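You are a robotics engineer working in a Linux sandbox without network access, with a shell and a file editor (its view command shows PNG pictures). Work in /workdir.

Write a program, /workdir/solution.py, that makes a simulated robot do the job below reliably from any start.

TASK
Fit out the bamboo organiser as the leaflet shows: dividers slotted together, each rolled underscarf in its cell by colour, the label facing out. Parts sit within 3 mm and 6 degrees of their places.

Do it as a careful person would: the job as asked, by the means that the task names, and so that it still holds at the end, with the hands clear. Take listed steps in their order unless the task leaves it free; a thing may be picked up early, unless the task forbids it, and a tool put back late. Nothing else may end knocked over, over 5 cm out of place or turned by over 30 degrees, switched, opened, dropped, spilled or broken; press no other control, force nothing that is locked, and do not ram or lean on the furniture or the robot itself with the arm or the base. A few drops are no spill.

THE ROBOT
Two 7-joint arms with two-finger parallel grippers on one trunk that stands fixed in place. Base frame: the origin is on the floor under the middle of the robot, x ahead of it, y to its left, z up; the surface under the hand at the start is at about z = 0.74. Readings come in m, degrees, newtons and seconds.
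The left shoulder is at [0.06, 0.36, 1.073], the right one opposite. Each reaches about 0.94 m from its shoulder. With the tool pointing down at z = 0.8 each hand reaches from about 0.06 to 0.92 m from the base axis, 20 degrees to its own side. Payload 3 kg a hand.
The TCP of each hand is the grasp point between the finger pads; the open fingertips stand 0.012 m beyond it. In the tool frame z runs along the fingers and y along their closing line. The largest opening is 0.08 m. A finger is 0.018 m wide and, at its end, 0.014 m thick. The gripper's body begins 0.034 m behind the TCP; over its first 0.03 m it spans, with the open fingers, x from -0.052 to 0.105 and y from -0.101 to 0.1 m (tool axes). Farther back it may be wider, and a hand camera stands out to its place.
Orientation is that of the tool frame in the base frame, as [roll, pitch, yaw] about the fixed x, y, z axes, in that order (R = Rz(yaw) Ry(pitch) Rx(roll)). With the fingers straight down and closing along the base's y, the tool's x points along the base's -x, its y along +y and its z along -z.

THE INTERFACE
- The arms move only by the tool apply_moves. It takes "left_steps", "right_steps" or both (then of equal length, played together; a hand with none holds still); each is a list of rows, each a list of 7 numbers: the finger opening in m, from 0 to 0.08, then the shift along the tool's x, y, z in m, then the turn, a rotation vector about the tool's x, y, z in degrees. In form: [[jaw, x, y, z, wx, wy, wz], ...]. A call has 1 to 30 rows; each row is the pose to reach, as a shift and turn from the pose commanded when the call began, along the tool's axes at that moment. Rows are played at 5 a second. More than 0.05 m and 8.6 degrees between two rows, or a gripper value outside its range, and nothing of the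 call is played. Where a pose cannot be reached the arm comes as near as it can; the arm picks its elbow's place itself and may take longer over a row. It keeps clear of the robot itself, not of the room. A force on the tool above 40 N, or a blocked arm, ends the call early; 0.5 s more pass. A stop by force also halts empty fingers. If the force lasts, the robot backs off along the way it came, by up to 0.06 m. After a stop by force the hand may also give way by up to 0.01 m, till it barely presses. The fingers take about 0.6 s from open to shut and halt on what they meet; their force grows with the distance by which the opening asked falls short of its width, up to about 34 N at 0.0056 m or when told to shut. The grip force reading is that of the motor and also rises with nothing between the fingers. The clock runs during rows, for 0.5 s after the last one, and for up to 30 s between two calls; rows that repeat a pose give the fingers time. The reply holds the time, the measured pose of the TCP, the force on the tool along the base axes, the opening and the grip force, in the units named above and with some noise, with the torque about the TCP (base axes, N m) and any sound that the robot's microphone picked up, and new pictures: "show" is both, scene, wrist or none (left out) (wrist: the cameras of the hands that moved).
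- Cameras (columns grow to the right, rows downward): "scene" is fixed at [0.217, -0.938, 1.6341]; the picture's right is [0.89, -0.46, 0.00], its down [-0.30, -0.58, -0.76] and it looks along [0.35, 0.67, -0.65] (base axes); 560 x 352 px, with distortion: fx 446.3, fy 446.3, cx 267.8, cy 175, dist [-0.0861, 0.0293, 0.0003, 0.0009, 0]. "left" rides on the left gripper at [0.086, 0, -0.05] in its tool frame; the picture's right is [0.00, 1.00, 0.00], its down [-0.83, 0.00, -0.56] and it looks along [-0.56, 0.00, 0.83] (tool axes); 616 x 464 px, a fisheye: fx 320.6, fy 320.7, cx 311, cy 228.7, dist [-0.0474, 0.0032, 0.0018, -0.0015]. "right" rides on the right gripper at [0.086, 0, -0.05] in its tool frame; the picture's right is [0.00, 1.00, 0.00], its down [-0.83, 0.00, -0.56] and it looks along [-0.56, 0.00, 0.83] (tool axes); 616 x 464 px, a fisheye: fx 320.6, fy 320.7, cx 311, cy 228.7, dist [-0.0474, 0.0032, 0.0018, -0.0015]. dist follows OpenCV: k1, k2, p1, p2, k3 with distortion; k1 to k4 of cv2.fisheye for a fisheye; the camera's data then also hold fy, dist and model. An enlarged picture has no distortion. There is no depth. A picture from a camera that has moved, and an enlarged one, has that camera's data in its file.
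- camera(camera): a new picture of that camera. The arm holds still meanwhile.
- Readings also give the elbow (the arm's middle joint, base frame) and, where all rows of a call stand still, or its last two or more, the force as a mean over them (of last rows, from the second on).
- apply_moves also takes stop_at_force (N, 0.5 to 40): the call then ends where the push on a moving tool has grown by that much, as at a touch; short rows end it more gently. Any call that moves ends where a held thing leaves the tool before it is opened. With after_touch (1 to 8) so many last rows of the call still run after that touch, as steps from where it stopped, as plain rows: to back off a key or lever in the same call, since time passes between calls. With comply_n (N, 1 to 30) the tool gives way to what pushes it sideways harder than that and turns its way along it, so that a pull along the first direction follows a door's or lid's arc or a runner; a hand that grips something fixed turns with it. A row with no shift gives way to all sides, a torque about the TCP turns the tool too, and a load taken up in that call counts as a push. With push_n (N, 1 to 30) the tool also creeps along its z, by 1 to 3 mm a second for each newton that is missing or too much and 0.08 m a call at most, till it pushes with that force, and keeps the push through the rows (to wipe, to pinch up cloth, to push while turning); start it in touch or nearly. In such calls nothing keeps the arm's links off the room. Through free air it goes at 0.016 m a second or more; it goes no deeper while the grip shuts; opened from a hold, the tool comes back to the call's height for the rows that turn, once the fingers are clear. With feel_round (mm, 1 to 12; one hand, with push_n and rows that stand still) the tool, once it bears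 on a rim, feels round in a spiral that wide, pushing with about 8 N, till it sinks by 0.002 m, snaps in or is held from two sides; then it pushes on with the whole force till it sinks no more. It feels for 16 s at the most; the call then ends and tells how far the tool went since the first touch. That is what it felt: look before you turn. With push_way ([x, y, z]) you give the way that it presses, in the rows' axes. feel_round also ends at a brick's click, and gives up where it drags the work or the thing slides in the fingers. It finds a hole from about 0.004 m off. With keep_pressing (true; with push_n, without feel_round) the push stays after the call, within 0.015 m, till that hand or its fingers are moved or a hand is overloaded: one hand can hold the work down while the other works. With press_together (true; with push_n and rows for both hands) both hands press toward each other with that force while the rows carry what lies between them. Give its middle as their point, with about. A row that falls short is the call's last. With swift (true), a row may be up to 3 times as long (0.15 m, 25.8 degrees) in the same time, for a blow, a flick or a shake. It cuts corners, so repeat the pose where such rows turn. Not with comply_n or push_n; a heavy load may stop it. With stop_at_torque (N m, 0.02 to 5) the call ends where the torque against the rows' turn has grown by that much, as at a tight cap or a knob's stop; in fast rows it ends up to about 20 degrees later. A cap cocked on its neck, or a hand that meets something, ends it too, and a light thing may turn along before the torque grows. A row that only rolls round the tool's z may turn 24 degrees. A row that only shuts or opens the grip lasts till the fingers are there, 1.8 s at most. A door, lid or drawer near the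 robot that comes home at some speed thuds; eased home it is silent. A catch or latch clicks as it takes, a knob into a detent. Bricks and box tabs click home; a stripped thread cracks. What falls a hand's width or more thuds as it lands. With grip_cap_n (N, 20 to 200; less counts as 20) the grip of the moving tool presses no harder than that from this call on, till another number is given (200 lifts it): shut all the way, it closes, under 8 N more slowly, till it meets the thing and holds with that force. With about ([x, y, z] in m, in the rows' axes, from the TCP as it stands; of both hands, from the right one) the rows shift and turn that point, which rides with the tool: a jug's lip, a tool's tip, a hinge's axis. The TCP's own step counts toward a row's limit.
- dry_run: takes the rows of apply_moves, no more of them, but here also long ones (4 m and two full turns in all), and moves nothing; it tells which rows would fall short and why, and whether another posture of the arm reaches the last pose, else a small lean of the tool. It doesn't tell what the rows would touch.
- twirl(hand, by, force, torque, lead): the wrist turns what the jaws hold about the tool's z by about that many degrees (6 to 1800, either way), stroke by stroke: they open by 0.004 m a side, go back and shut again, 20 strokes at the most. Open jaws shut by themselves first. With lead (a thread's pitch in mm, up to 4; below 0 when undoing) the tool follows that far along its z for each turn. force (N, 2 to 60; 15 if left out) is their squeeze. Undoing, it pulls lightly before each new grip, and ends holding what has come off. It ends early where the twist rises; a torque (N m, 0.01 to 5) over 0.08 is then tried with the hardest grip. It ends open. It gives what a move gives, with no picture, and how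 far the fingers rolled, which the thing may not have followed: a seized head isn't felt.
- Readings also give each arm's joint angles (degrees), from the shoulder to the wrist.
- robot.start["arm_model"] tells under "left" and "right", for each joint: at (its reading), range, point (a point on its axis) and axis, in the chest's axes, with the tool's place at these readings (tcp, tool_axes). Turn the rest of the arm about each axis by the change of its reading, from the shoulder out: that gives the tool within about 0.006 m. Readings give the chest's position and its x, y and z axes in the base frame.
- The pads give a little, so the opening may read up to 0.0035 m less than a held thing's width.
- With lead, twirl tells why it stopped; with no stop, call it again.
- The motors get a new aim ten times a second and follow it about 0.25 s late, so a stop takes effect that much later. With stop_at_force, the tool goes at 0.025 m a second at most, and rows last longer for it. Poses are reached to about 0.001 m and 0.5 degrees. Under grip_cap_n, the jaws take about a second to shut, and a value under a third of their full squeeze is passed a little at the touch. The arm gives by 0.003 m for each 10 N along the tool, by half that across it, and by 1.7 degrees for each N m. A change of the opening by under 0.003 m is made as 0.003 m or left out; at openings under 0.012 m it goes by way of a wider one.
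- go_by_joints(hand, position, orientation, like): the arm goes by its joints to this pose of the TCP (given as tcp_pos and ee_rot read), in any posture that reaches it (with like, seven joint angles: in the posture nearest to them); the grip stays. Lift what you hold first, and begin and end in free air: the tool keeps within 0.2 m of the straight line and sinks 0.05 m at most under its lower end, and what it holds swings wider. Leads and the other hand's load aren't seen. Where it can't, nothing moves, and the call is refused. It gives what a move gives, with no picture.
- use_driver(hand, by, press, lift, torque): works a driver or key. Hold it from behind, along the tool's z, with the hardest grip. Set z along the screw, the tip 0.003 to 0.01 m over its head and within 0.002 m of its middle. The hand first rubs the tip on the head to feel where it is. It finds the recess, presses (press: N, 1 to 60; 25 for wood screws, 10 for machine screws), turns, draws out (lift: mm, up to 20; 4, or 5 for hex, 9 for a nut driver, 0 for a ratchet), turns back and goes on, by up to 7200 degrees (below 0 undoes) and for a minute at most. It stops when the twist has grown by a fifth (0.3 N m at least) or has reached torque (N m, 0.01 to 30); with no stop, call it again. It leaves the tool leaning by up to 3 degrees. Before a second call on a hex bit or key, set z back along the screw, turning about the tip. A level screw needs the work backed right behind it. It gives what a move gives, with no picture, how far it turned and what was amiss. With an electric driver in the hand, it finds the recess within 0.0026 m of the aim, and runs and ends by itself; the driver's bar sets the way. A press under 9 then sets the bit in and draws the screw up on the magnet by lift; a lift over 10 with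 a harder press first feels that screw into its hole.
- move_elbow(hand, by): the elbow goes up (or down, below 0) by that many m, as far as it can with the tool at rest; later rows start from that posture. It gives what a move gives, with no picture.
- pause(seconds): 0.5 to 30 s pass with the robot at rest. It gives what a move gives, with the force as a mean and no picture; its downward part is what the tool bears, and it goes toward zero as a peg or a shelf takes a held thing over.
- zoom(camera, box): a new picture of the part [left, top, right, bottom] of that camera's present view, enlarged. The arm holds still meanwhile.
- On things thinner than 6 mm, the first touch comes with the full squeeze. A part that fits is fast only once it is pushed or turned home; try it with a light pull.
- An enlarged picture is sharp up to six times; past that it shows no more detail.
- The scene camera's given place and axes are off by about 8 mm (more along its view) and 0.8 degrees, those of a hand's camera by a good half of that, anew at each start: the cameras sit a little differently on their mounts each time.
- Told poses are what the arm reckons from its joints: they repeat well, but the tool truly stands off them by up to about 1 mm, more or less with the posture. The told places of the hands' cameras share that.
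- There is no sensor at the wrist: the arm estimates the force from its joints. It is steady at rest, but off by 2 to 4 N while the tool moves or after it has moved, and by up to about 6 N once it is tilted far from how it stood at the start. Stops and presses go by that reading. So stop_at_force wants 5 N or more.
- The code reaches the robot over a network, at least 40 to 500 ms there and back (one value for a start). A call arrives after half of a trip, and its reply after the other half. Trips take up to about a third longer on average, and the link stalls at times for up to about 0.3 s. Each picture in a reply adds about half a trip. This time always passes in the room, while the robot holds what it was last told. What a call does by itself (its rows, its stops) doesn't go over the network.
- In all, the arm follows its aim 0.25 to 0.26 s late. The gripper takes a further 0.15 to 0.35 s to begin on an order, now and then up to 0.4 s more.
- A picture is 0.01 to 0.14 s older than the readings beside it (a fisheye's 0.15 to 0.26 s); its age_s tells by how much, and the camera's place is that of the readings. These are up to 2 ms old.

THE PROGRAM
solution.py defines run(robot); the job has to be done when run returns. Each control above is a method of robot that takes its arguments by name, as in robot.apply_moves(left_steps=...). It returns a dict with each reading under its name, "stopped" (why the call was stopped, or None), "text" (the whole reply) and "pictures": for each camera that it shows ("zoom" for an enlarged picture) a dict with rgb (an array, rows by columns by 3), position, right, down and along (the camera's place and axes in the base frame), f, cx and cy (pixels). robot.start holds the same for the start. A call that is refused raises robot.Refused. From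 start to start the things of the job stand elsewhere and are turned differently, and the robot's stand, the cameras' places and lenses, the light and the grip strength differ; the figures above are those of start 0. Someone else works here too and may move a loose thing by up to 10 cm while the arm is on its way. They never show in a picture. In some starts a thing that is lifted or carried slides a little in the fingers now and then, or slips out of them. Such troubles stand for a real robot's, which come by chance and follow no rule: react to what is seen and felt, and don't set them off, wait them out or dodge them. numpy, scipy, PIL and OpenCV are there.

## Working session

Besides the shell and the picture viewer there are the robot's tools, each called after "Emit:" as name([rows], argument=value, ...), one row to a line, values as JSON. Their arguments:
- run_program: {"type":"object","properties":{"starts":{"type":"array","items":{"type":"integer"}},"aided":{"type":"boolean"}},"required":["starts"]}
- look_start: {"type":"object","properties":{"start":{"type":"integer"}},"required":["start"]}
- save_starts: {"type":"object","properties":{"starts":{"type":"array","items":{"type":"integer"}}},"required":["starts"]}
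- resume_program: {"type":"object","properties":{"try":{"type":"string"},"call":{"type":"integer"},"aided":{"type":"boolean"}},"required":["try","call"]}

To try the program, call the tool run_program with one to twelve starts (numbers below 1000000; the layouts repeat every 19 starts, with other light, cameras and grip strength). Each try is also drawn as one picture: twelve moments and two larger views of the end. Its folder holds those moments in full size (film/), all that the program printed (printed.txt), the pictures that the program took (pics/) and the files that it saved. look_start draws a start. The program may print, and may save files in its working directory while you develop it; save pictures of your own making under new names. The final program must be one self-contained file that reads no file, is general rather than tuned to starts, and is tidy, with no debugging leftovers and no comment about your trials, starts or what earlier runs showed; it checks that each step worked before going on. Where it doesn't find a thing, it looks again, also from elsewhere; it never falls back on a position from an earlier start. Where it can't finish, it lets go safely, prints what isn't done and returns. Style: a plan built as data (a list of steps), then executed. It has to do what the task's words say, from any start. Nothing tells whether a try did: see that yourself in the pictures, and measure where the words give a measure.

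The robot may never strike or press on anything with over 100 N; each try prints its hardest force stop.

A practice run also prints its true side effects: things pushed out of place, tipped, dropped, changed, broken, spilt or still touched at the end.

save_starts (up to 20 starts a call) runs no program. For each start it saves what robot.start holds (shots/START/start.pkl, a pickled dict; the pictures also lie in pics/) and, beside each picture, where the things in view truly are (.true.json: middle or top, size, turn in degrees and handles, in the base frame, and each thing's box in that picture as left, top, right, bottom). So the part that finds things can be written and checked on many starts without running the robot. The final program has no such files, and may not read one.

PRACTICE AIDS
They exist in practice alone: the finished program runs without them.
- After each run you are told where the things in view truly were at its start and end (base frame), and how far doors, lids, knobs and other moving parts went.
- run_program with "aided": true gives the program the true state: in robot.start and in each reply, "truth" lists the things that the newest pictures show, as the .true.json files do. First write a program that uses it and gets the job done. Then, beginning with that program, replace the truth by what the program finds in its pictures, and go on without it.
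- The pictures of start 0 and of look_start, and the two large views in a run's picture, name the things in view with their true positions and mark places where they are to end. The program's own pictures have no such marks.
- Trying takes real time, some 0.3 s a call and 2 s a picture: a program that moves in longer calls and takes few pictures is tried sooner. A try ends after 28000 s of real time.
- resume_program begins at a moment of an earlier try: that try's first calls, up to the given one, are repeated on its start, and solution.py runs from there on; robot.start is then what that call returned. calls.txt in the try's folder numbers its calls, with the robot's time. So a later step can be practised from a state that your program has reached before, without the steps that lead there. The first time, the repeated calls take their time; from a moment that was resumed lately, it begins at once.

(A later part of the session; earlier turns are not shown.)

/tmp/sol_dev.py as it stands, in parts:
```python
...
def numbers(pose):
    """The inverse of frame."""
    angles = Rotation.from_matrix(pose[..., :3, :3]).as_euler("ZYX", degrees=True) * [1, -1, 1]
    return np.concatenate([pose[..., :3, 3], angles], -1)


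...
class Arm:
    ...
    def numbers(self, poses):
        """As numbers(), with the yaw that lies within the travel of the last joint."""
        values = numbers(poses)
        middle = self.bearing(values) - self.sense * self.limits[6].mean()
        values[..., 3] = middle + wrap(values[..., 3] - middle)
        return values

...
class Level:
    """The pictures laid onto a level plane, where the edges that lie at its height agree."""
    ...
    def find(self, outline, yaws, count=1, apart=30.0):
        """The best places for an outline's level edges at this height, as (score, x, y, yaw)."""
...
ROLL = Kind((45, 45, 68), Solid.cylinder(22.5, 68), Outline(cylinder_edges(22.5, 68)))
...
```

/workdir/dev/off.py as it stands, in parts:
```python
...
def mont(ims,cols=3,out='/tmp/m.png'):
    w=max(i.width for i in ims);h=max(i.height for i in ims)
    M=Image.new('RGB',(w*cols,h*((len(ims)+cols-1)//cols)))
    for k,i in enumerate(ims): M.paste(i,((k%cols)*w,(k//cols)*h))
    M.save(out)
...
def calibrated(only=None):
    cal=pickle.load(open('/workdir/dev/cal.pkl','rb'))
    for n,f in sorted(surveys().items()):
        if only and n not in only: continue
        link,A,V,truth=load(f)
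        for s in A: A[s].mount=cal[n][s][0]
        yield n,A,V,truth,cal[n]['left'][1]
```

```bash
cd /workdir && cat src/d_vis.py src/e_things.py
```

```text
# ---------------------------------------------------------------- seeing

class Outline:
    """Sample points on a shape's edges, each with its direction and the normals of the two faces there.

    A crease shows when either face is turned to the eye, any other edge only as a contour.
    """

    def __init__(self, edges, spacing=4.0):
        rows = []
        for a, b, first, second, crease in edges:
            a, b = np.array(a, float), np.array(b, float)
            count = max(1, round(norm(b - a) / spacing)) if norm(b - a) > 4.5 or crease else 3
            for share in (np.arange(count) + 0.5) / count:
                rows.append([a + share * (b - a), unit(b - a), first, second, [crease] * 3])
        rows = np.array(rows, float)
        self.points, self.ways, self.normals, self.crease = rows[:, 0], rows[:, 1], rows[:, 2:4], rows[:, 4, 0] > 0

    def shown(self, eye):
        facing = (self.normals * unit(eye - self.points)[:, None]).sum(-1) > 0
        return np.where(self.crease, facing.any(1), facing[:, 0] != facing[:, 1])


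def block_edges(spans, crease=False):
    edges, axes = [], np.eye(3)
    for k, i, j in product(range(3), (0, 1), (0, 1)):
        u, v = (k + 1) % 3, (k + 2) % 3
        corner = axes[u] * spans[2 * u + i] + axes[v] * spans[2 * v + j]
        edges.append((corner + axes[k] * spans[2 * k], corner + axes[k] * spans[2 * k + 1],
                      axes[u] * (2 * i - 1), axes[v] * (2 * j - 1), crease))
    return edges


def drawn_edges(corners, normal):
    return [(a, b, normal, normal, True) for a, b in zip(corners, corners[1:])]


def rectangle_edges(half_x, half_y, z):
    return drawn_edges([(i * half_x, j * half_y, z) for i, j in ((1, 1), (-1, 1), (-1, -1), (1, -1), (1, 1))], UP)


def cylinder_edges(radius, height, sides=40):
    turn = np.radians(np.arange(2 * sides + 3) * 180 / sides)
    ring = np.c_[np.cos(turn), np.sin(turn), 0 * turn]
    edges, top = [], UP * height / 2
    for k in range(0, 2 * sides, 2):
        a, b = radius * ring[k], radius * ring[k + 2]
        edges += [(a + top, b + top, UP, ring[k + 1], True), (a - top, b - top, -UP, ring[k + 1], True),
                  (b - top, b + top, ring[k + 1], ring[k + 3], False)]
    return edges


class View:
    """A hand camera's picture with the pose that it was taken from."""

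    def __init__(self, picture, arm):
        self.arm, self.hand = arm, arm.pose
        u, _, v = np.linalg.svd(np.array([picture["right"], picture["down"], picture["along"]]).T)
        self.told = frame(*transform(self.hand, CAMERA_IN_HAND))
        self.told[:3, :3] = u @ v
        self.focal = np.array([picture["f"], picture.get("fy", picture["f"])])
        self.centre = np.array([picture["cx"], picture["cy"]])
        self.lens = np.r_[np.asarray(picture["dist"])[::-1], 1.0]
        self.log = np.log(cv2.GaussianBlur(picture["rgb"].astype(np.float32), (0, 0), 0.7) + 8)
        self.width = arm.width
        self.masked = None

    @property
    def camera(self):
        return self.told @ frame(*self.arm.mount)

    def pixels(self, points):
        """Where points given in the camera's frame appear."""
        across = np.maximum(norm(points[..., :2], axis=-1), 1e-9)
        angle = np.minimum(np.arctan2(across, points[..., 2]), 1.3)
        return points[..., :2] * (angle * np.polyval(self.lens, angle ** 2) / across)[..., None] * self.focal + self.centre

    def project(self, points):
        return self.pixels(transform(inv(self.camera), points))

    def rays(self, pixels):
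        flat = (pixels - self.centre) / self.focal
        angle = radius = norm(flat, axis=-1, keepdims=True).clip(1e-9, 1.15)
        for _ in range(6):
            angle = radius / np.polyval(self.lens, angle ** 2)
        return np.concatenate([unit(flat) * np.sin(angle), np.cos(angle)], -1) @ self.camera[:3, :3].T

    def clear(self, pixels):
        """Which pixels lie within the lens's circle and beside the hand itself."""
        if self.masked is None or not np.array_equal(self.masked[0], self.arm.mount):
            rows, columns = self.log.shape[:2]
            grid = np.mgrid[1.5:columns:4, 1.5:rows:4].T
            eye = self.camera[:3, 3]
            hand = hand_solid(self.width, with_camera=False).at(self.hand)
            free = ~hand.hides(eye + 200 * self.rays(grid.reshape(-1, 2)), eye, 1.0).reshape(grid.shape[:2])
            free &= norm(grid - self.centre, axis=-1) < 300
            free = cv2.erode(free.astype(np.uint8), np.ones((3, 3)), borderValue=0)
            self.masked = self.arm.mount.copy(), free > 0
        free = self.masked[1]
        return free[(pixels[..., 1] // 4).astype(int).clip(0, free.shape[0] - 1),
                    (pixels[..., 0] // 4).astype(int).clip(0, free.shape[1] - 1)]

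    def sees(self, points, solids=()):
        seen = self.clear(self.project(points))
        for solid in solids:
            if seen.any():
                seen[seen] = ~solid.hides(points[seen], self.camera[:3, 3], 0.7)
        return seen

    def sample(self, pixels):
        """The picture's logarithm at these pixels."""
        flat = pixels.reshape(-1, 2).astype(np.float32)
        rows = np.pad(flat, ((0, -len(flat) % 1024 + 1024), (0, 0))).reshape(-1, 1024, 2)
        values = cv2.remap(self.log, rows, None, cv2.INTER_LINEAR, borderMode=cv2.BORDER_REPLICATE)
        return values.reshape(-1, 3)[:len(flat)].reshape(pixels.shape[:-1] + (3,))

    def profiles(self, pixels, normals, reach):
        """The strength of edges that lie across each normal, at every half pixel out to the reach."""
        offsets = np.arange(-2 * reach, 2 * reach + 1)[:, None, None] / 2
        along = np.arange(-2.0, 3.0)[:, None] * (normals[:, ::-1] * [-1, 1])[:, None, None]
        strips = self.sample(pixels[:, None, None] + offsets * normals[:, None, None] + along).mean(2)
        return 2 * norm(gaussian_filter1d(strips, 1.0, axis=1, order=1), axis=2)


def saturate(strength):
    return strength / (strength + 0.07)


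@dataclass
class Fit:
    shift: np.ndarray
    support: float
    count: int
    error: np.ndarray


def fit(views, outline, relative, spread, solids=(), search=True):
    """Find the shift for which the outline lies on the edges in the pictures.

    relative(shift, view) is the outline's pose in the view's camera frame, and spread is how far
    each number of the shift may be expected to be off. Support is the share of the edges found.
    """
    spread = np.asarray(spread, float)
    free = np.flatnonzero(spread)
    shift = np.zeros(len(spread))

    def measure(reach=None):
        parts = []
        for view in views:
            pose = relative(shift, view)
            chosen = outline.shown(inv(pose)[:3, 3])
            chosen[chosen] = view.sees(transform(view.camera @ pose, outline.points[chosen]), solids)
            points = outline.points[chosen]
            pixels = view.pixels(transform(pose, points))
            ways = unit(view.pixels(transform(pose, points + 0.2 * outline.ways[chosen])) - pixels)
            normals = ways[:, ::-1] * [-1, 1]
            slopes = [((view.pixels(transform(relative(shift + 0.01 * nudge, view), points)) - pixels) * normals).sum(1)
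                      for nudge in np.diag(spread)[free]]
            parts.append((view, pixels, normals, 100 * np.transpose(slopes)))
        slopes = np.vstack([part[3] for part in parts])
        if len(slopes) < 6:
            return slopes, None
        reach = reach or int(np.clip(2.5 * np.percentile(norm(slopes, axis=1), 80), 4, 45))
        return slopes, np.vstack([view.profiles(pixels, normals, reach) for view, pixels, normals, _ in parts])

    for width in (1.0, 0.25) if search else ():
        slopes, profiles = measure(None if width == 1 else 8)
        if profiles is not None:
            shift[free] += best_shift(saturate(profiles), slopes * width) * width * spread[free]
    for _ in range(3):
        slopes, profiles = measure(4)
        if profiles is None:
            return Fit(shift, 0.0, 0, spread)
        offsets, strengths = nearest_peaks(profiles)
        step, prior = np.zeros(len(free)), shift[free] / spread[free]
        for scale in (1.0, 0.6, 0.4, 0.4):
            weights = saturate(strengths) ** 2 / (1 + ((offsets - slopes @ step) / scale) ** 2) ** 2
            information = slopes.T @ (weights[:, None] * slopes) + np.eye(len(free))
            step = np.linalg.solve(information, slopes.T @ (weights * offsets) - prior)
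        shift[free] += step * spread[free]
    found = (abs(offsets - slopes @ step) < 0.9) * np.clip(strengths / 0.06 - 0.3, 0, 1)
    error = spread.copy()
    error[free] *= np.sqrt(np.diag(inv(information)))
    return Fit(shift, float(found.mean()), len(found), error)


def best_shift(profiles, slopes):
    """Search ever more narrowly for the shift that puts the most edge strength under the samples."""
    random = np.random.default_rng(0)
    keep = random.permutation(len(slopes))[:400]
    profiles, slopes = profiles[keep], slopes[keep]
    middle, size = profiles.shape[1] // 2, slopes.shape[1]
    typical = np.median(norm(slopes, axis=1))
    trials = np.vstack([np.zeros(size), 1.2 * random.standard_normal((2500, size))])
    for width in (0.3, 0.15, 0.08, 0.04, 0.02):
        smooth = gaussian_filter1d(profiles, max(0.5, width * typical), axis=1)
        smooth -= gaussian_filter1d(profiles, 6 + 2 * width * typical, axis=1)
        smooth[:, [0, -1]] = 0
        columns = np.rint(middle + 2 * trials @ slopes.T).astype(int).clip(0, 2 * middle)
        scores = smooth[np.arange(len(slopes)), columns].mean(1) * (1 - 0.01 * (trials ** 2).sum(1))
        best = trials[np.argsort(-scores)[:40]]
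        trials = np.vstack([best, np.repeat(best, 30, 0) + 0.7 * width * random.standard_normal((1200, size))])
    return best[0]


def nearest_peaks(profiles):
    """For each profile, the offset in pixels and the strength of the edge that lies nearest its middle."""
    offsets = (np.arange(profiles.shape[1]) - profiles.shape[1] // 2)[1:-1] / 2
    left, here, right = profiles[:, :-2], profiles[:, 1:-1], profiles[:, 2:]
    peaks = here * ((here > left) & (here >= right))
    rows, best = np.arange(len(here)), np.argmax(saturate(peaks) * np.exp(-offsets ** 2 / 5), 1)
    fine = (left - right)[rows, best] / np.minimum((left + right - 2 * here)[rows, best], -1e-9)
    return offsets[best] + fine.clip(-1, 1) / 4, peaks[rows, best]


def locate(views, outline, pose, spread, solids=(), search=True):
    """Fit an outline's pose near a guess; the spread is for x, y, z, yaw, pitch and roll in its own frame."""
    result = fit(views, outline, lambda shift, view: inv(view.camera) @ pose @ frame(*shift), spread, solids, search)
    return pose @ frame(*result.shift), result


class Level:
    """The pictures laid onto a level plane, where the edges that lie at its height agree."""

    STEP = 2.0

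    def __init__(self, views, height, area):
        self.height, self.corner = height, np.array([area[0], area[2]], float)
        grid = np.moveaxis(np.mgrid[area[0]:area[1]:self.STEP, area[2]:area[3]:self.STEP], 0, -1)
        self.points = np.dstack([grid, np.full(grid.shape[:2], height)])
        edges, weight, colour = 0, 0, 0
        for view in views:
            pixels = view.project(self.points)
            picture = view.sample(pixels)
            steep = unit(view.camera[:3, 3] - self.points)[..., 2]
            seen = view.clear(pixels) * np.clip(4 * steep - 1.4, 0, 1)
            slope = cv2.Sobel(picture, cv2.CV_32F, 0, 1) + 1j * cv2.Sobel(picture, cv2.CV_32F, 1, 0)
            doubled = (slope ** 2).sum(-1) / 16
            edges = edges + seen * np.exp(1j * np.angle(doubled)) * saturate(np.sqrt(abs(doubled))) ** 2
            weight, colour = weight + seen, colour + seen[..., None] * picture
        self.edges, self.seen = edges / (weight + 0.5), weight > 0.1
        self.colour = colour / np.maximum(weight, 1e-6)[..., None]

    def find(self, outline, yaws, count=1, apart=30.0):
        """The best places for an outline's level edges at this height, as (score, x, y, yaw)."""
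        top = abs(outline.points[:, 2] - outline.points[:, 2].max()) < 3
        top &= abs(outline.ways[:, 2]) < 0.1
        shape = [cv2.getOptimalDFTSize(n + 64) for n in self.edges.shape]
        smooth = gaussian_filter1d(gaussian_filter1d(self.edges, 0.7, axis=0), 0.7, axis=1)
        spectrum = fft2(smooth.astype(np.complex64), shape)
        scores = []
        for yaw in yaws:
            turn = frame(yaw=yaw)
            cells = np.rint(transform(turn, outline.points[top])[:, :2] / self.STEP).astype(int)
            ways = transform(turn, outline.ways[top])
            stencil = np.zeros(shape, np.complex64)
            np.add.at(stencil, tuple((cells % shape).T), -(ways[:, 0] + 1j * ways[:, 1]) ** 2 / top.sum())
            scores.append(ifft2(spectrum * np.conj(fft2(stencil))).real[:self.edges.shape[0], :self.edges.shape[1]])
        best, turn = np.max(scores, 0), np.argmax(scores, 0)
        peaks = np.argwhere((best == maximum_filter(best, int(2 * apart / self.STEP) + 1)) & (best > 0.02))
        return sorted(((float(best[i, j]), *self.points[i, j, :2], yaws[turn[i, j]]) for i, j in peaks), reverse=True)[:count]


# ---------------------------------------------------------------- the things

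@dataclass
class Kind:
    size: tuple
    solid: Solid
    outline: Outline

    @property
    def thickness(self):
        return self.size[1]


def plate_kind(length, thickness, height, strips=()):
    """A flat part; a divider has a dark strip along its top, in pieces between its slots."""
    x, y, z = length / 2, thickness / 2, height / 2
    edges = block_edges((-x, x, -y, y, -z, z - 2 if strips else z))
    if strips:
        edges = [edge for edge in edges if min(edge[0][2], edge[1][2]) < 0]
    for start, end in strips:
        edges += block_edges((start, end, -y, y, z - 2, z))
    return Kind((length, thickness, height), Solid.blocks((-x, x, -y, y, -z, z)), Outline(edges, 3.0))


LONG = plate_kind(187, 4, 40, [(-93.5, -36), (-28, 28), (36, 93.5)])
SHORT = plate_kind(160, 4, 40, [(-80, 80)])
LABEL = plate_kind(60, 1.5, 46)
ROLL = Kind((45, 45, 68), Solid.cylinder(22.5, 68), Outline(cylinder_edges(22.5, 68)))
BOX = Kind((204, 177, 50),
           Solid.blocks((-102, 102, -88.5, 88.5, 0, 8), (-102, 102, -88.5, -80.5, 0, 50), (-102, 102, 80.5, 88.5, 0, 50),
                        (-102, -94, -88.5, 88.5, 0, 50), (94, 102, -88.5, 88.5, 0, 50), (-35, 35, -94, -88, 9, 36)),
           Outline(rectangle_edges(102, 88.5, 50) + rectangle_edges(94, 80.5, 50)))
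```

```bash
cd /workdir && cat dev/collect.py dev/off.py dev/t2.py
```

```text
import pickle
class Log:
    def __init__(s, robot):
        s.robot=robot; s.start=robot.start; s.Refused=robot.Refused; s.log=[('start',{},robot.start)]
    def __getattr__(s, name):
        def f(**kw):
            r=getattr(s.robot,name)(**kw); s.log.append((name,kw,r)); return r
        return f
def view_poses(target,bearing,lean,distance):
    bearing,lean,distance=np.broadcast_arrays(bearing,lean,distance)
    poses=frame(0*distance,0,0,bearing,lean-22)
    back=frame(0*distance,0,0,bearing,lean)[...,:3,2]
    poses[...,:3,3]=target+back*distance[...,None]-poses[...,:3,:3]@CAMERA_IN_HAND
    return poses
def run(robot):
    robot=Log(robot)
    try: main(robot)
    finally: pickle.dump(robot.log,open('log.pkl','wb'))
def main(robot):
    link=Link(robot); L,R=Arm(link,'left'),Arm(link,'right')
    truth={}
    def upd():
        for t in link.readings.get('truth',[]): truth.setdefault(t['name'],t)
    upd()
    def shot(A,T):
        A.sweep(T); A.look(); upd()
    R.sweep(R.rest)
    shot(L,frame(540,110,1050)); shot(L,frame(560,330,1020))
    t=truth['bamboo organiser']; b=t['yaw']; c=transform(frame(*np.array(t['centre'])*1000,b),[0,2.5,25])
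    t=truth.get('organiser leaflet'); lx=t['centre'][0]*1000-75 if t else 820
    world=[Solid.blocks((0,1200,-900,900,700,830),(0,1200,545,600,700,1500),(lx+150,1300,-900,900,700,1500)),Solid.blocks((0,10,-400,400,0,310)).at(frame(lx-15,80,740,0,-29))]
    def wish(A,target,bearing,lean,dist):
        g=np.array(list(product(np.arange(-90,91,15),(-24,-16,-8,0,8,16),(0,30,60))),float)
        cost=abs(g[:,0])/15+abs(g[:,1])/8+g[:,2]/40
        P=view_poses(target,bearing+g[:,0],lean+g[:,1],dist+g[:,2])
        ok=(hand_solid(80).gaps(P,world)>15)&(A.posture(P)[1]>12)&(lean+g[:,1]>=-2)
        for k in np.argsort(cost):
            if not ok[k]: continue
            for pull in (0,60,120):
                stops=[frame(-pull)@A.pose,frame(-pull)@P[k],P[k]] if pull else [P[k]]
                path=A.path(stops,25,8)
                if hand_solid(80).gaps(path,world).min()>8 and A.posture(path)[1].min()>5:
                    
                    A.sweep(*stops); A.look(); upd(); return
        print('none',end='; ')
    def order(A,wishes):
        return sorted(wishes,key=lambda w:A.numbers(frame(*c,w[0]))[3])
    for w in order(L,[(b+90,36,220),(b-90,36,220),(b,6,200),(b+180,14,190)]): wish(L,c,*w)
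    L.elbow_limit=400
    t=truth['label card']; y=wrap(t['yaw'],180); rc=transform(frame(*np.array(t['centre'])*1000,y),[0,76,10])
    wish(L,rc,y+90,42,220); wish(L,rc,y,24,190)
    L.sweep(L.rest)
    for p in ((400,-260),(680,-260),(660,-40),(400,-40)): shot(R,frame(*p,1020))
    for w in [(-30,20,200),(30,36,230),(120,10,200)]: wish(R,c,*w)
import sys,pickle,numpy as np,glob,time,types,os
sys.path.insert(0,'/workdir')
src=''.join(open(f).read() for f in sorted(glob.glob('/workdir/src/[a-z]_*.py')))
open('/tmp/sol_dev.py','w').write(src)
sys.path.insert(0,'/tmp')
from sol_dev import *
from PIL import Image,ImageDraw
np.set_printoptions(precision=2,suppress=True,linewidth=200)
class Rb:
    class Refused(Exception): pass
def load(folder):
    L=pickle.load(open(folder+'/log.pkl','rb'))
    rb=Rb(); rb.start=L[0][2]; link=Link(rb); A={s:Arm(link,s) for s in('left','right')}
    V={'left':[],'right':[]}; truth={}
    for i,e in enumerate(L):
        r=e[2]
        if 'left_tcp_pos' in r: link.readings=r
        for t in r.get('truth',[]): truth[(t['name'],tuple(t['centre']))]=t
        for s in A:
            if s in r.get('pictures',{}):
                v=View(r['pictures'][s],A[s]); v.rgb=r['pictures'][s]['rgb']; v.pic=r['pictures'][s]; v.i=i; v.truth=r.get('truth'); V[s].append(v)
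    return link,A,V,list(truth.values())
def tpose(t):
    T=frame(*np.array(t['centre'])*1000,t['yaw'])
    return T@frame(0,2.5,-25) if 'bamboo' in t['name'] else T
def draw(v,items,scale=1,gain=1.0):
    im=Image.fromarray((v.rgb*float(gain)).clip(0,255).astype(np.uint8)).resize((int(616*scale),int(464*scale)),Image.LANCZOS); d=ImageDraw.Draw(im)
    for k,(o,T) in enumerate(items):
        c=o.shown((inv(T)@v.camera)[:3,3]); P=transform(T,o.points[c]); P=P[v.sees(P)]
        for u in (v.project(P)+.5)*scale: d.point(tuple(u),fill=[(0,255,0),(255,0,255),(0,255,255)][k%3])
    return im
def mont(ims,cols=3,out='/tmp/m.png'):
    w=max(i.width for i in ims);h=max(i.height for i in ims)
    M=Image.new('RGB',(w*cols,h*((len(ims)+cols-1)//cols)))
    for k,i in enumerate(ims): M.paste(i,((k%cols)*w,(k//cols)*h))
    M.save(out)
def surveys():
    d={}
    for f in sorted(glob.glob('/workdir/runs/0[01][0-9]_start*')):
        n=int(f.split('start')[1])
        if 38<=n<=56 and int(f.split('/')[-1][:3])<=12: d[n]=f
    return d
def calibrated(only=None):
    cal=pickle.load(open('/workdir/dev/cal.pkl','rb'))
    for n,f in sorted(surveys().items()):
        if only and n not in only: continue
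        link,A,V,truth=load(f)
        for s in A: A[s].mount=cal[n][s][0]
        yield n,A,V,truth,cal[n]['left'][1]
from off import *
def calibrate(arm,views,B,trust=(20,20,3)):
    rows=[np.diag(1/np.r_[trust,8,8,8])]; sides=[np.zeros(6)]
    for u in views:
        T,r=locate([u],BOX.outline,B,(10,10,10,1.5,0,0))
        if r.support>0.6:
            w=1/(0.5+norm(r.error[:3]))**2
            rows.append(w*np.c_[np.eye(3),-u.told[:3,:3]]); sides.append(w*(T-B)[:3,3])
    sol=np.linalg.lstsq(np.vstack(rows),np.concatenate(sides),rcond=None)[0]
    B=frame(*sol[:3])@B; arm.mount=np.r_[sol[3:],0,0,0]
    for sp,se in (((2,2,2,.5,.5,.5,1.5,1.5,1,1),True),((8,8,8,1,1,1,5,5,2,1),False),((8,8,8,1,1,1,5,5,2,1),False)):
        m0=arm.mount.copy()
        r=fit(views,BOX.outline,lambda s,u:inv(u.told@frame(*(m0+s[:6])))@B@frame(*s[6:]),sp,search=se)
        arm.mount=m0+r.shift[:6]; B=B@frame(*r.shift[6:])
    return B,r
if __name__=='__main__':
  for n,f in sorted(surveys().items()):
    for mode in ('tcp','cam'):
        link,A,V,truth=load(f)
        tb=tpose([t for t in truth if 'bamboo' in t['name']][0])
        if mode=='cam':
            for u in V['left']+V['right']: u.told[:3,3]=u.pic['position']*1000
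        _,x,y,yaw=Level(V['left'][:3],790,(380,920,-180,400)).find(BOX.outline,np.arange(0,180,2.0))[0]; B=frame(x,y,740,yaw)
        for s in A:
            B,r=calibrate(A[s],V[s],B)
            res=np.array([numbers(inv(B)@T)[:3] for T,r in [locate([u],BOX.outline,B,(2,2,2,1,0,0),search=False) for u in V[s]] if r.count>200])
            print(n,mode,s[0],A[s].mount,numbers(inv(tb)@B)[:4],round(r.support,2),r.error[:6],'rms',np.sqrt((res**2).mean(0)))
```

```bash
cd /workdir && cat dev/exp4.py dev/showlog.py dev/t6.py; cat shots/0/pics/*left*.true.json | head -c 3000; ls shots/0 shots/0/pics
```

```text
def main(robot):
    L, R = Arm(robot, 'left'), Arm(robot, 'right')
    # view the left hand from the right camera
    L.go([0.45,0.12,0.93],[0,0],jaw=0.02)
    R.go([0.45,-0.13,0.97],[90,45])
    R.look(); robot.zoom(camera='right',box=[190,60,430,300])
    L.go([0.45,0.12,0.93],[-90,0],jaw=0.02)
    R.look(); robot.zoom(camera='right',box=[190,60,430,300])
    robot.zoom(camera='right',box=[260,100,360,200])
    R.go([0.45,-0.3,1.0],[0,0])
    Rr=rz(-3); K=lambda *p: np.array([0.570,0.332,0.74])+Rr@np.array(p)/1000
    Rb=rz(163.05); B=lambda *p: np.array([0.6488,0.0669,0.74])+Rb@np.array(p)/1000
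    for ky,tgt,yaw in ((76,B(0,27.5,0),-16.95),(38,B(0,-27.5,0),-16.95),(0,B(32,0,0),-106.95),(-38,B(-32,0,0),-106.95)):
        L.go(K(0,ky,100),[-3,0],jaw=0.02,show='wrist')
        L.go(K(0,ky,38),[-3,0],step=0.02)
        L.go(jaw=0,hold=4,show='wrist')
        L.go(K(0,ky,105),[-3,0],step=0.02,show='wrist')
        robot.zoom(camera='left',box=[158,10,458,310])
        L.go(tgt+[0,0,0.105],[yaw,0])
        L.go(tgt+[0,0,0.090],[yaw,0],step=0.01,show='wrist')
        L.go(tgt+[0,0,0.090],[yaw,0])
        L.go(tgt+[0,0,0.037],[yaw,0],step=0.004,stop_at_force=8,show='wrist')
        L.go(jaw=0.016,hold=3)
        r=L.go(tgt+[0,0,0.11],[yaw,0],step=0.02,show='wrist')
        print([(t['name'],t['centre'],t['yaw'],t['tilt']) for t in r['truth'] if 'div' in t['name'] or 'bam' in t['name']])
    L.go(K(-25,-76,100),[177-360,0],jaw=0.02,show='wrist')
    L.go(K(25,-76,100),[-3,0],jaw=0.02,show='wrist')
    L.go(K(25,-76,52),[-3,0],step=0.02,show='wrist')
    L.go(jaw=0,hold=4,show='wrist')
    L.go(K(25,-76,120),[-3,0],step=0.02,show='wrist')
    robot.zoom(camera='left',box=[208,110,408,310])
    L.go(B(0,0,130),[-106,0])
    L.go(B(25,-90.3,130),[-196.95,0])
    L.go(B(25,-90.3,102),[-196.95,0],step=0.01,show='wrist')
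    L.go(B(25,-90.3,90),[-196.95,0],step=0.004,stop_at_force=8,show='wrist')
    robot.zoom(camera='left',box=[208,110,408,310])
    L.go(B(25,-90.3,63),[-196.95,0],step=0.003,stop_at_force=8,show='wrist')
    L.go(jaw=0.012,hold=3)
    r=L.go(B(25,-90.3,130),[-196.95,0],step=0.02,show='wrist')
    print([(t['name'],t['centre'],t['yaw'],t['tilt']) for t in r['truth'] if 'lab' in t['name'] or 'bam' in t['name']])
import pickle,sys,numpy as np
np.set_printoptions(precision=4,suppress=True,linewidth=220)
L=pickle.load(open(sys.argv[1]+'/log.pkl','rb')); a=int(sys.argv[2]); b=int(sys.argv[3]) if len(sys.argv)>3 else len(L)
for i in list(range(len(L)))[a:b]:
    n,kw,r=L[i][:3]
    for s in ('left','right'):
        if s+'_steps' in kw or kw.get('hand')==s:
            rows=kw.get(s+'_steps') or [[0]*7]
            e=r[s+'_ee_rot']
            print(i,s[0],len(rows),'t',r['clock'],(np.array(r[s+'_tcp_pos'])*1000).round(1),e,'J',np.round(r[s+'_joint angles']).astype(int),'elb',np.round(r[s+'_elbow'],2),'F',r[s+'_force'],'w',round(r[s+'_width']*1000,1),'G' if 'stop_at_force' in kw else '','PIC' if r.get('pictures') else '',(r['stopped'] or '')[:70],[ (k[:30],r[k]) for k in r if 'reach' in k or 'sound' in k or 'heard' in k] or '')
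from off import *
ims=[]
def rect(v,T,w,h,s):
    g=np.stack(np.meshgrid(np.arange(-w/2,w/2,1/s),[0],np.arange(h/2,-h/2,-1/s)),-1)[0].transpose(1,0,2)
    return Image.fromarray((np.exp(v.sample(v.project(transform(T,g))))-8).clip(0,255).astype(np.uint8))
for n,A,V,truth,B in calibrated([41,43,45,46,47,48,49,51,54,56]):
    for side in (0,180):
        T=B@frame(yaw=side)@frame(0,-93.8,28)
        u=max(V['left'],key=lambda u:unit(transform(inv(T),u.camera[:3,3]))[1]*-1/norm(transform(inv(T),u.camera[:3,3]))*u.sees(T[None,:3,3])[0])
        ims.append(rect(u,T,110,70,2.5))
    lab=tpose([t for t in truth if 'label' in t['name']][0])
    ims.append(rect(V['left'][7],lab,110,70,2.5))
mont(ims,6)
{"time_s": 0.0, "things": [{"name": "bamboo organiser", "centre": [0.65, 0.07, 0.765], "size": [0.204, 0.182, 0.05], "yaw": 163.0, "tilt": 0, "foot_top_z": [0.74, 0.79], "box": [109, 177, 267, 348]}, {"name": "long divider", "centre": [0.574, 0.408, 0.765], "size": [0.187, 0.004, 0.04], "yaw": -3.0, "tilt": 0, "foot_top_z": [0.745, 0.785], "box": [429, 142, 491, 295]}, {"name": "short divider", "centre": [0.57, 0.332, 0.765], "size": [0.16, 0.004, 0.04], "yaw": -3.0, "tilt": 0, "foot_top_z": [0.745, 0.785], "box": [380, 148, 422, 288]}, {"name": "long divider", "centre": [0.572, 0.37, 0.765], "size": [0.187, 0.004, 0.04], "yaw": -3.0, "tilt": 0, "foot_top_z": [0.745, 0.785], "box": [405, 138, 461, 295]}, {"name": "short divider", "centre": [0.568, 0.294, 0.765], "size": [0.16, 0.004, 0.04], "yaw": -3.0, "tilt": 0, "foot_top_z": [0.745, 0.785], "box": [351, 144, 383, 288]}, {"name": "label card", "centre": [0.566, 0.256, 0.768], "size": [0.06, 0.002, 0.046], "yaw": -3.0, "tilt": 0, "foot_top_z": [0.745, 0.791], "box": [327, 186, 335, 257]}, {"name": "rolled underscarf", "centre": [0.617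, -0.222, 0.774], "size": [0.046, 0.045, 0.068], "yaw": 69.0, "tilt": 0, "foot_top_z": [0.74, 0.808], "box": [14, 240, 49, 278]}, {"name": "rolled underscarf", "centre": [0.884, -0.284, 0.774], "size": [0.046, 0.045, 0.068], "yaw": -144.0, "tilt": 0, "foot_top_z": [0.74, 0.808], "box": [58, 325, 95, 369]}, {"name": "rolled underscarf", "centre": [0.457, -0.083, 0.774], "size": [0.046, 0.045, 0.068], "yaw": -155.0, "tilt": 0, "foot_top_z": [0.74, 0.808], "box": [19, 121, 77, 183]}, {"name": "rolled underscarf", "centre": [0.754, -0.133, 0.774], "size": [0.046, 0.045, 0.068], "yaw": -22.0, "tilt": 0, "foot_top_z": [0.74, 0.808], "box": [76, 291, 119, 343]}, {"name": "rolled underscarf", "centre": [0.39, -0.292, 0.774], "size": [0.046, 0.045, 0.068], "yaw": 158.0, "tilt": 0, "foot_top_z": [0.74, 0.808], "box": [-25, 106, -5, 146]}, {"name": "rolled underscarf", "centre": [0.663, -0.108, 0.774], "size": [0.046, 0.045, 0.068], "yaw": -28.0, "tilt": 0, "foot_top_z": [0.74, 0.808], "box": [63, 253, 108, 307]}, {"name": "rolled underscarf", "centre": [0.427, -0.163, 0.774], "size": [0.046, 0.045, 0.068], "yaw": -180.0, "tilt": 0, "foot_top_z": [0.74, 0.808], "box": [-16, 110, 39, 170]}, {"name": "rolled underscarf", "centre": [0.577, -0.298, 0.774], "size": [0.046, 0.045, 0.068], "yaw": 164.0, "tilt": 0, "foot_top_z": [0.74, 0.808], "box": [-13, 212, 21, 257]}, {"name": "rolled underscarf", "centre": [0.574, -0.147, 0.774], "size": [0.046, 0.045, 0.068], "yaw": 79.0, "tilt": 0, "foot_top_z": [0.74, 0.808], "box": [27, 206, 68, 257]}, {"name": "divider rack", "centre": [0.57, 0.332, 0.748], "size": [0.184, 0.05, 0.017], "yaw": -93.0, "tilt": 0, "foot_top_z": [0.74, 0.757], "box": [314, 187, 471, 239]}]}shots/0:
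pics
start.pkl

shots/0/pics:
000_left.json
000_left.png
000_left.true.json
000_right.json
000_right.png
000_right.true.json
000_scene.json
000_scene.png
000_scene.true.json
```

View /workdir/start0/pics/000_scene.png

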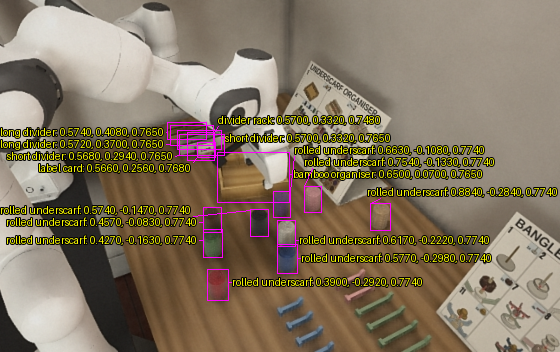

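```bash
cd /workdir/dev && cat > t7.py <<'E'
from off import *
for n,A,V,truth,B in calibrated([41]):
    mont([Image.fromarray(v.rgb) for v in V['left']],3,'/tmp/m.png')
    mont([Image.fromarray(v.rgb) for v in V['right'][:6]],3,'/tmp/m2.png')
E
python t7.py
```

```text
(no output)
```

View /tmp/m.png

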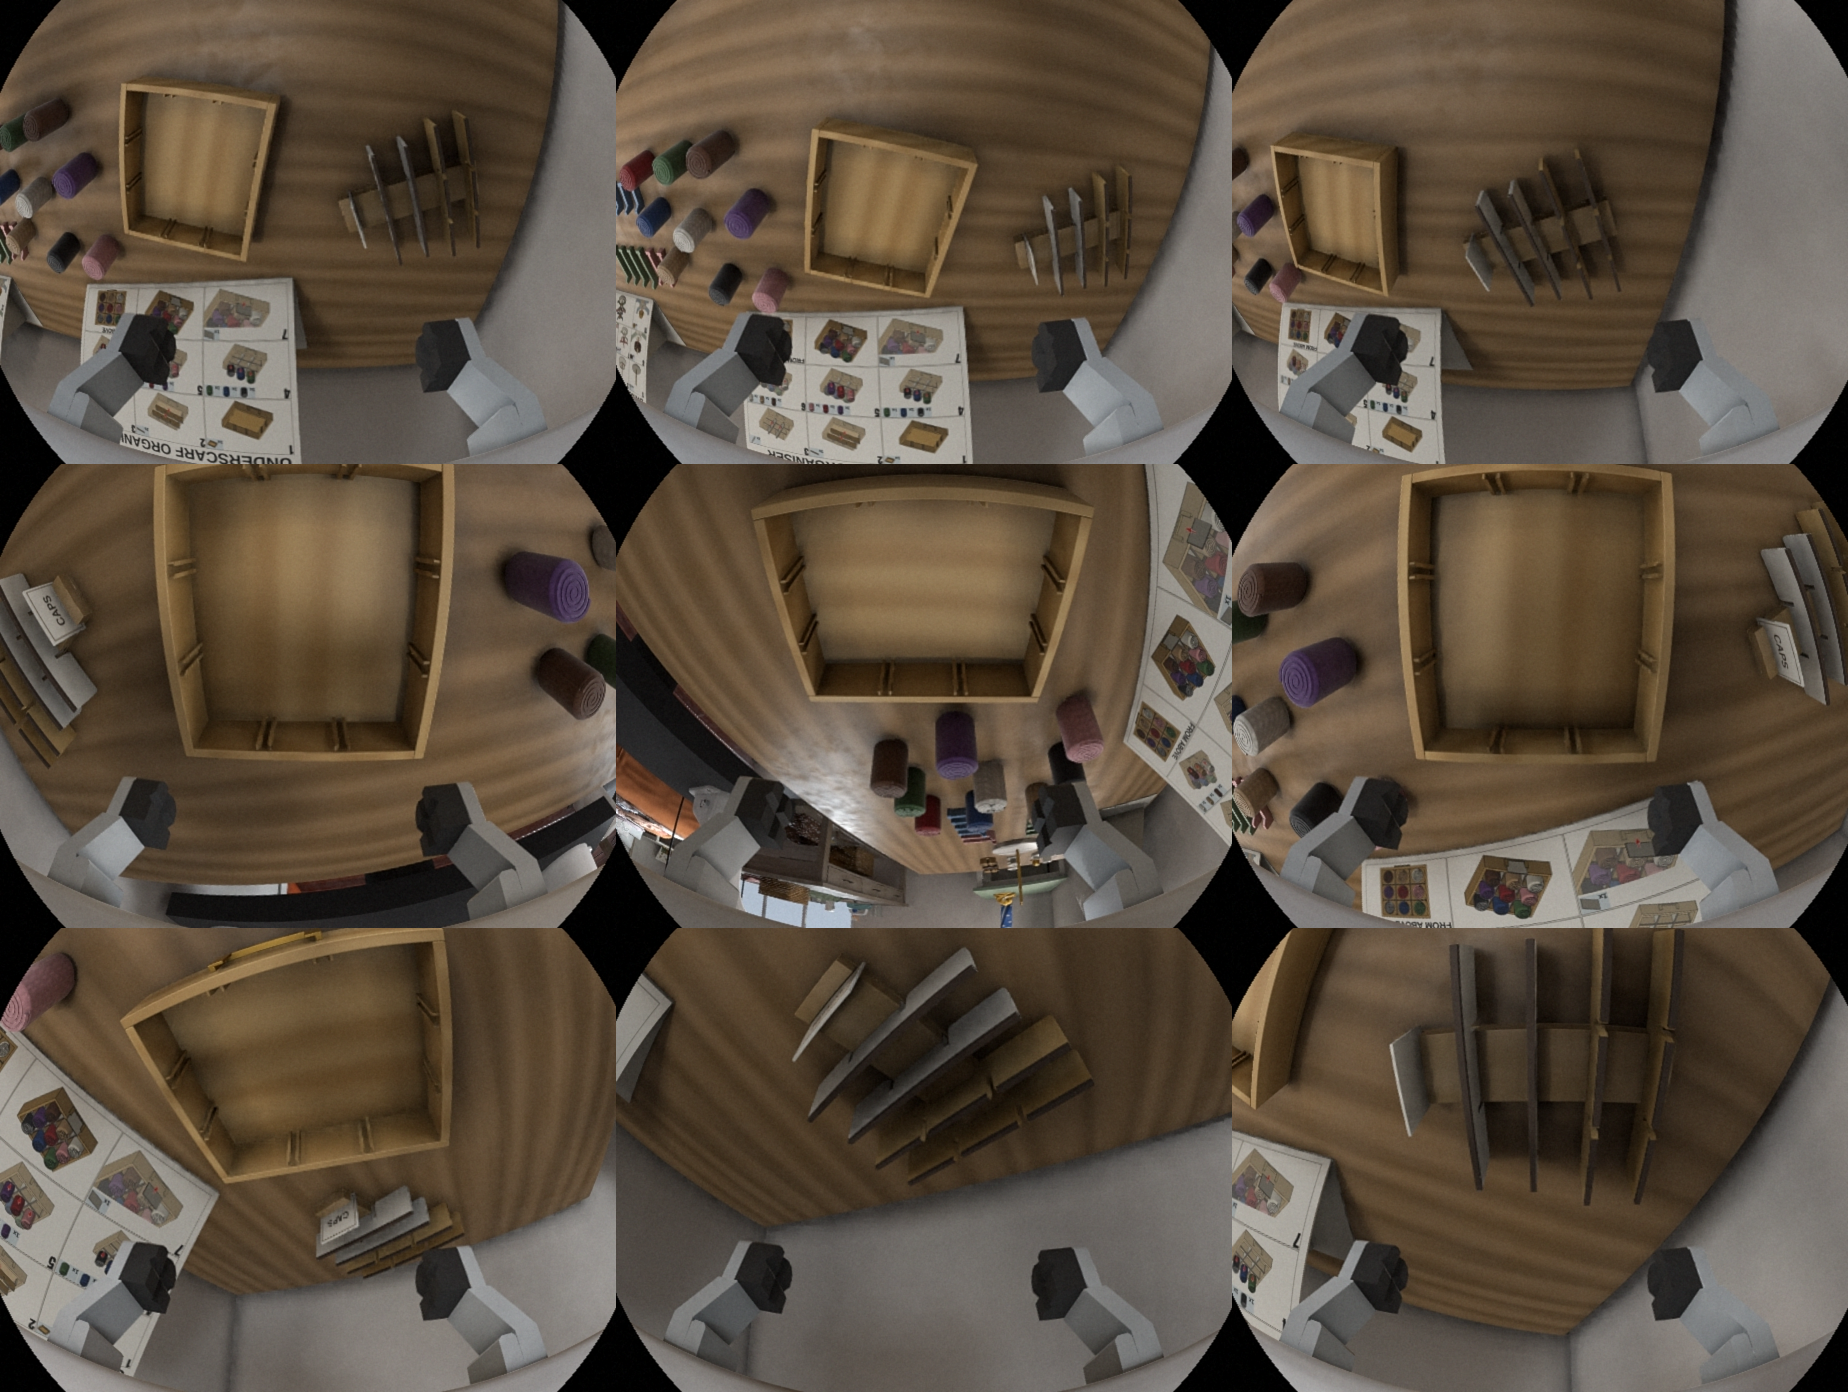

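View /tmp/m2.png

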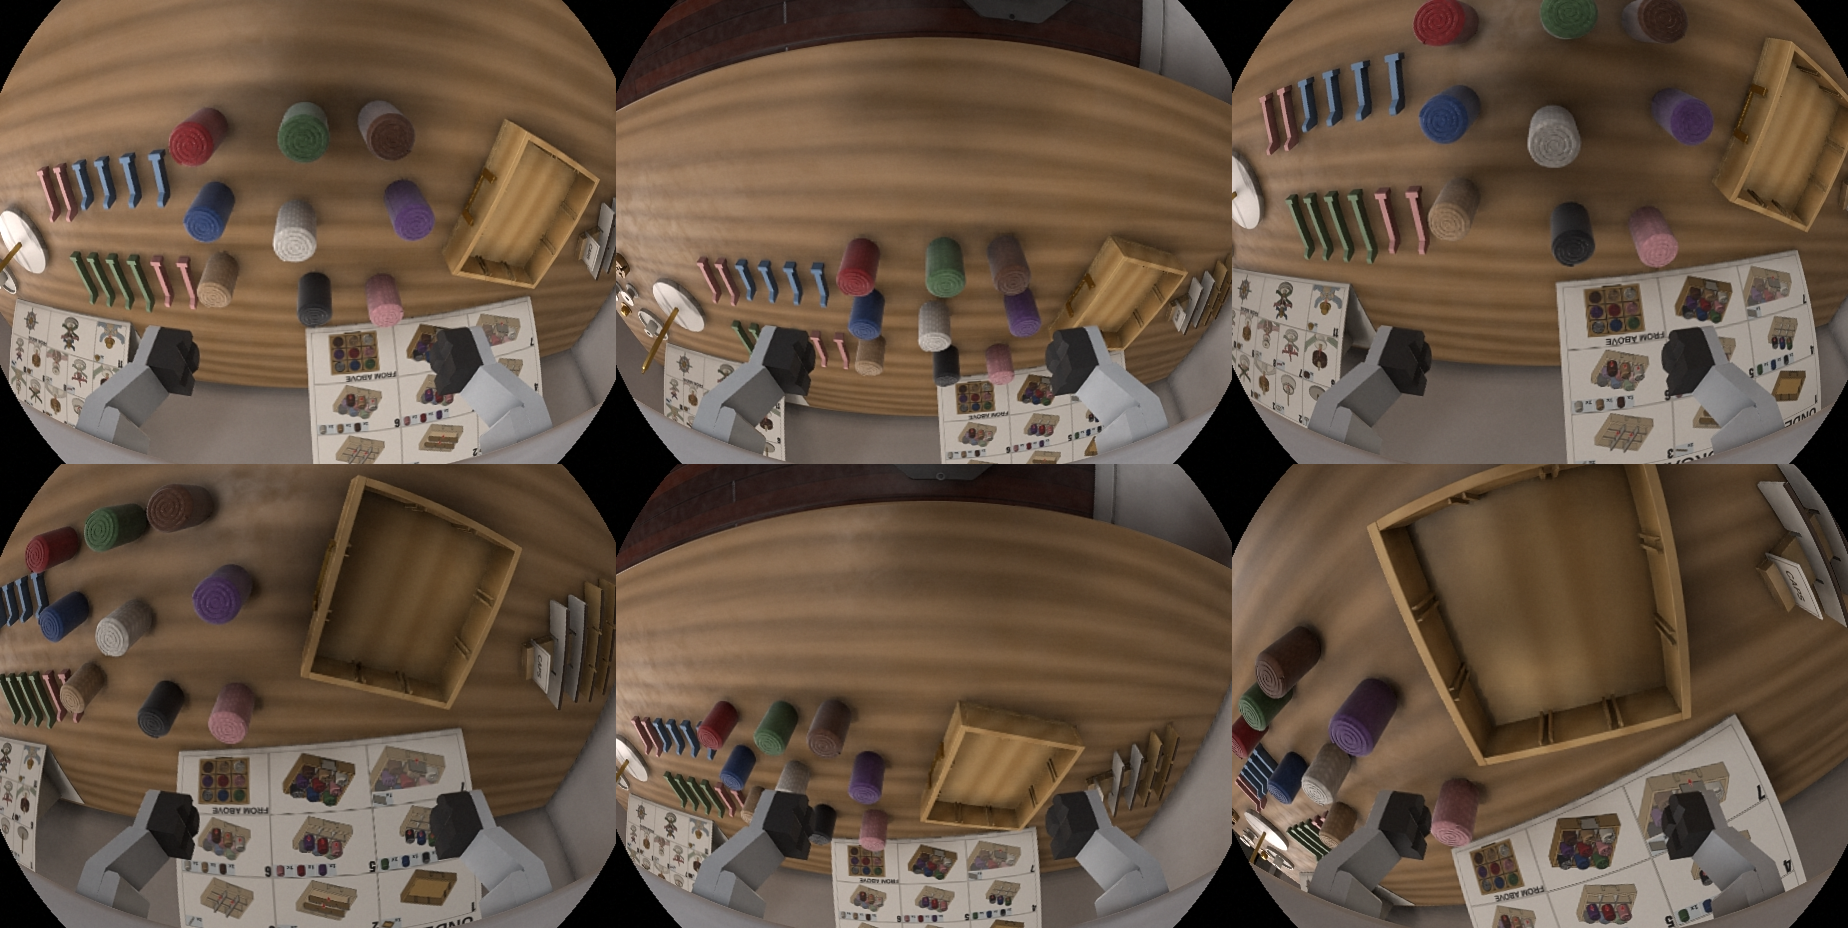

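```bash
cd /workdir/dev && cat > t8.py <<'E'
from off import *
for n,A,V,truth,B in calibrated():
    s=set()
    for t in truth:
        if 'leaflet' in t['name'] and t['name'] not in s: s.add(t['name']); print(n,t['name'],t['centre'],t['size'],t['yaw'],t['tilt'],t['foot_top_z'],'| box',numbers(B)[[0,1,3]].round())
print(set(t['name'] for t in truth))
E
python t8.py; cat > t9.py <<'E'
from off import *
for n,A,V,truth,B in calibrated():
    t0=time.time()
    rolls=np.array([np.array(t['centre'])*1000 for t in truth if 'rolled' in t['name']])
    lv=Level(V['right'],808,(280,960,-440,220))
    c=lv.find(ROLL.outline,[0],14,20)
    d=[norm(rolls[:,:2]-x[1:3],axis=1).min() for x in c]
    print(n,len(rolls),' '.join('%.2f/%d'%(x[0],e) for x,e in zip(c,d)),round(time.time()-t0,1))
E
python t9.py
```

```text
38 organiser leaflet [0.919, 0.045, 0.873] [0.42, 0.193, 0.265] -90.0 0 [0.74, 1.005] | box [648.  67. 163.]
39 organiser leaflet [0.937, 0.121, 0.873] [0.42, 0.193, 0.265] -88.0 0 [0.74, 1.005] | box [571.  48.  -8.]
40 organiser leaflet [0.971, 0.06, 0.873] [0.42, 0.193, 0.265] -91.0 0 [0.74, 1.005] | box [712. 112. -41.]
41 organiser leaflet [0.973, -0.025, 0.873] [0.42, 0.193, 0.265] -84.0 0 [0.74, 1.005] | box [665.  56. -14.]
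42 organiser leaflet [0.959, 0.083, 0.873] [0.42, 0.193, 0.265] -93.0 0 [0.74, 1.005] | box [710. 127. -76.]
43 organiser leaflet [0.963, 0.039, 0.873] [0.42, 0.193, 0.265] -90.0 0 [0.74, 1.005] | box [714.  74. -24.]
44 organiser leaflet [0.969, 0.045, 0.873] [0.42, 0.193, 0.265] -90.0 0 [0.74, 1.005] | box [708.  53. 150.]
45 organiser leaflet [0.884, 0.242, 0.873] [0.42, 0.193, 0.265] -95.0 0 [0.74, 1.005] | box [610. 150.  80.]
46 organiser leaflet [0.951, 0.061, 0.873] [0.42, 0.193, 0.265] -94.0 0 [0.74, 1.005] | box [716. 158. -86.]
47 organiser leaflet [0.919, 0.101, 0.873] [0.42, 0.193, 0.265] -85.0 0 [0.74, 1.005] | box [ 635.   31. -101.]
48 organiser leaflet [0.997, 0.094, 0.873] [0.42, 0.193, 0.265] -92.0 0 [0.74, 1.005] | box [737.  77. -19.]
49 organiser leaflet [0.851, 0.14, 0.873] [0.42, 0.193, 0.265] -95.0 0 [0.74, 1.005] | box [551.  55. 108.]
50 organiser leaflet [0.944, 0.107, 0.873] [0.42, 0.193, 0.265] -93.0 0 [0.74, 1.005] | box [659.  72. 170.]
51 organiser leaflet [0.937, -0.051, 0.873] [0.42, 0.193, 0.265] -92.0 0 [0.74, 1.005] | box [669.  65.  82.]
54 organiser leaflet [1.019, 0.145, 0.873] [0.42, 0.193, 0.265] -90.0 0 [0.74, 1.005] | box [684. 166.  25.]
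56 organiser leaflet [0.898, -0.005, 0.873] [0.42, 0.193, 0.265] -92.0 0 [0.74, 1.005] | box [602.  63. -98.]
{'short divider', 'long divider', 'divider rack', 'organiser leaflet', 'rolled underscarf', 'label card', 'bamboo organiser', 'medium arm', 'short arm'}
38 9 0.52/3 0.50/2 0.49/3 0.45/6 0.43/3 0.37/3 0.35/6 0.34/4 0.33/3 0.29/108 0.27/98 0.23/276 0.20/252 0.20/177 0.3
39 9 0.50/3 0.44/2 0.38/3 0.37/3 0.32/2 0.31/3 0.31/2 0.30/155 0.29/6 0.29/150 0.27/5 0.17/183 0.17/178 0.16/118 0.3
40 9 0.45/3 0.44/3 0.43/4 0.38/2 0.38/4 0.37/2 0.35/2 0.34/6 0.31/110 0.29/3 0.29/108 0.21/256 0.19/162 0.18/47 0.3
41 9 0.53/2 0.44/3 0.40/4 0.40/2 0.40/2 0.36/4 0.36/3 0.36/2 0.33/3 0.32/121 0.30/129 0.18/207 0.18/54 0.17/125 0.3
42 9 0.51/3 0.45/4 0.45/2 0.41/3 0.41/3 0.38/2 0.37/2 0.36/3 0.34/5 0.32/102 0.31/97 0.22/158 0.20/255 0.18/143 0.3
43 9 0.48/1 0.43/4 0.43/5 0.42/1 0.39/3 0.38/2 0.38/2 0.37/4 0.35/3 0.29/99 0.29/98 0.20/242 0.19/225 0.17/151 0.3
44 9 0.50/2 0.49/1 0.41/4 0.41/1 0.39/3 0.37/2 0.36/2 0.35/4 0.32/1 0.31/127 0.31/131 0.23/47 0.20/275 0.19/186 0.3
45 9 0.52/2 0.51/1 0.47/4 0.41/3 0.41/1 0.40/2 0.40/3 0.39/4 0.37/2 0.25/136 0.20/162 0.17/252 0.16/47 0.16/48 0.3
46 9 0.48/3 0.47/2 0.43/4 0.39/2 0.37/3 0.37/4 0.36/4 0.35/2 0.35/4 0.32/103 0.29/91 0.22/133 0.19/110 0.19/202 0.3
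47 9 0.51/4 0.45/3 0.41/5 0.38/7 0.38/2 0.36/2 0.35/5 0.31/3 0.28/144 0.27/6 0.26/162 0.22/333 0.19/227 0.18/189 0.3
48 9 0.52/2 0.46/2 0.44/1 0.43/3 0.40/2 0.39/2 0.38/2 0.38/4 0.36/136 0.34/1 0.32/116 0.21/216 0.18/46 0.17/317 0.3
49 9 0.45/2 0.41/5 0.41/6 0.38/2 0.38/4 0.38/5 0.30/5 0.28/4 0.26/146 0.24/2 0.23/171 0.21/46 0.17/43 0.17/199 0.3
50 9 0.48/1 0.42/4 0.42/3 0.41/2 0.40/2 0.38/4 0.38/6 0.36/2 0.31/1 0.28/125 0.28/107 0.20/44 0.18/305 0.18/74 0.3
51 9 0.47/3 0.44/4 0.39/3 0.38/2 0.33/4 0.31/3 0.30/5 0.30/0 0.29/82 0.28/3 0.24/79 0.20/46 0.18/216 0.17/140 0.3
54 9 0.54/5 0.41/3 0.41/5 0.40/5 0.40/3 0.36/5 0.32/6 0.32/5 0.29/8 0.19/89 0.19/50 0.17/98 0.16/246 0.14/213 0.3
56 9 0.49/2 0.46/3 0.42/2 0.39/4 0.39/1 0.38/5 0.38/3 0.37/5 0.36/2 0.31/127 0.28/134 0.19/261 0.19/219 0.19/142 0.3
```

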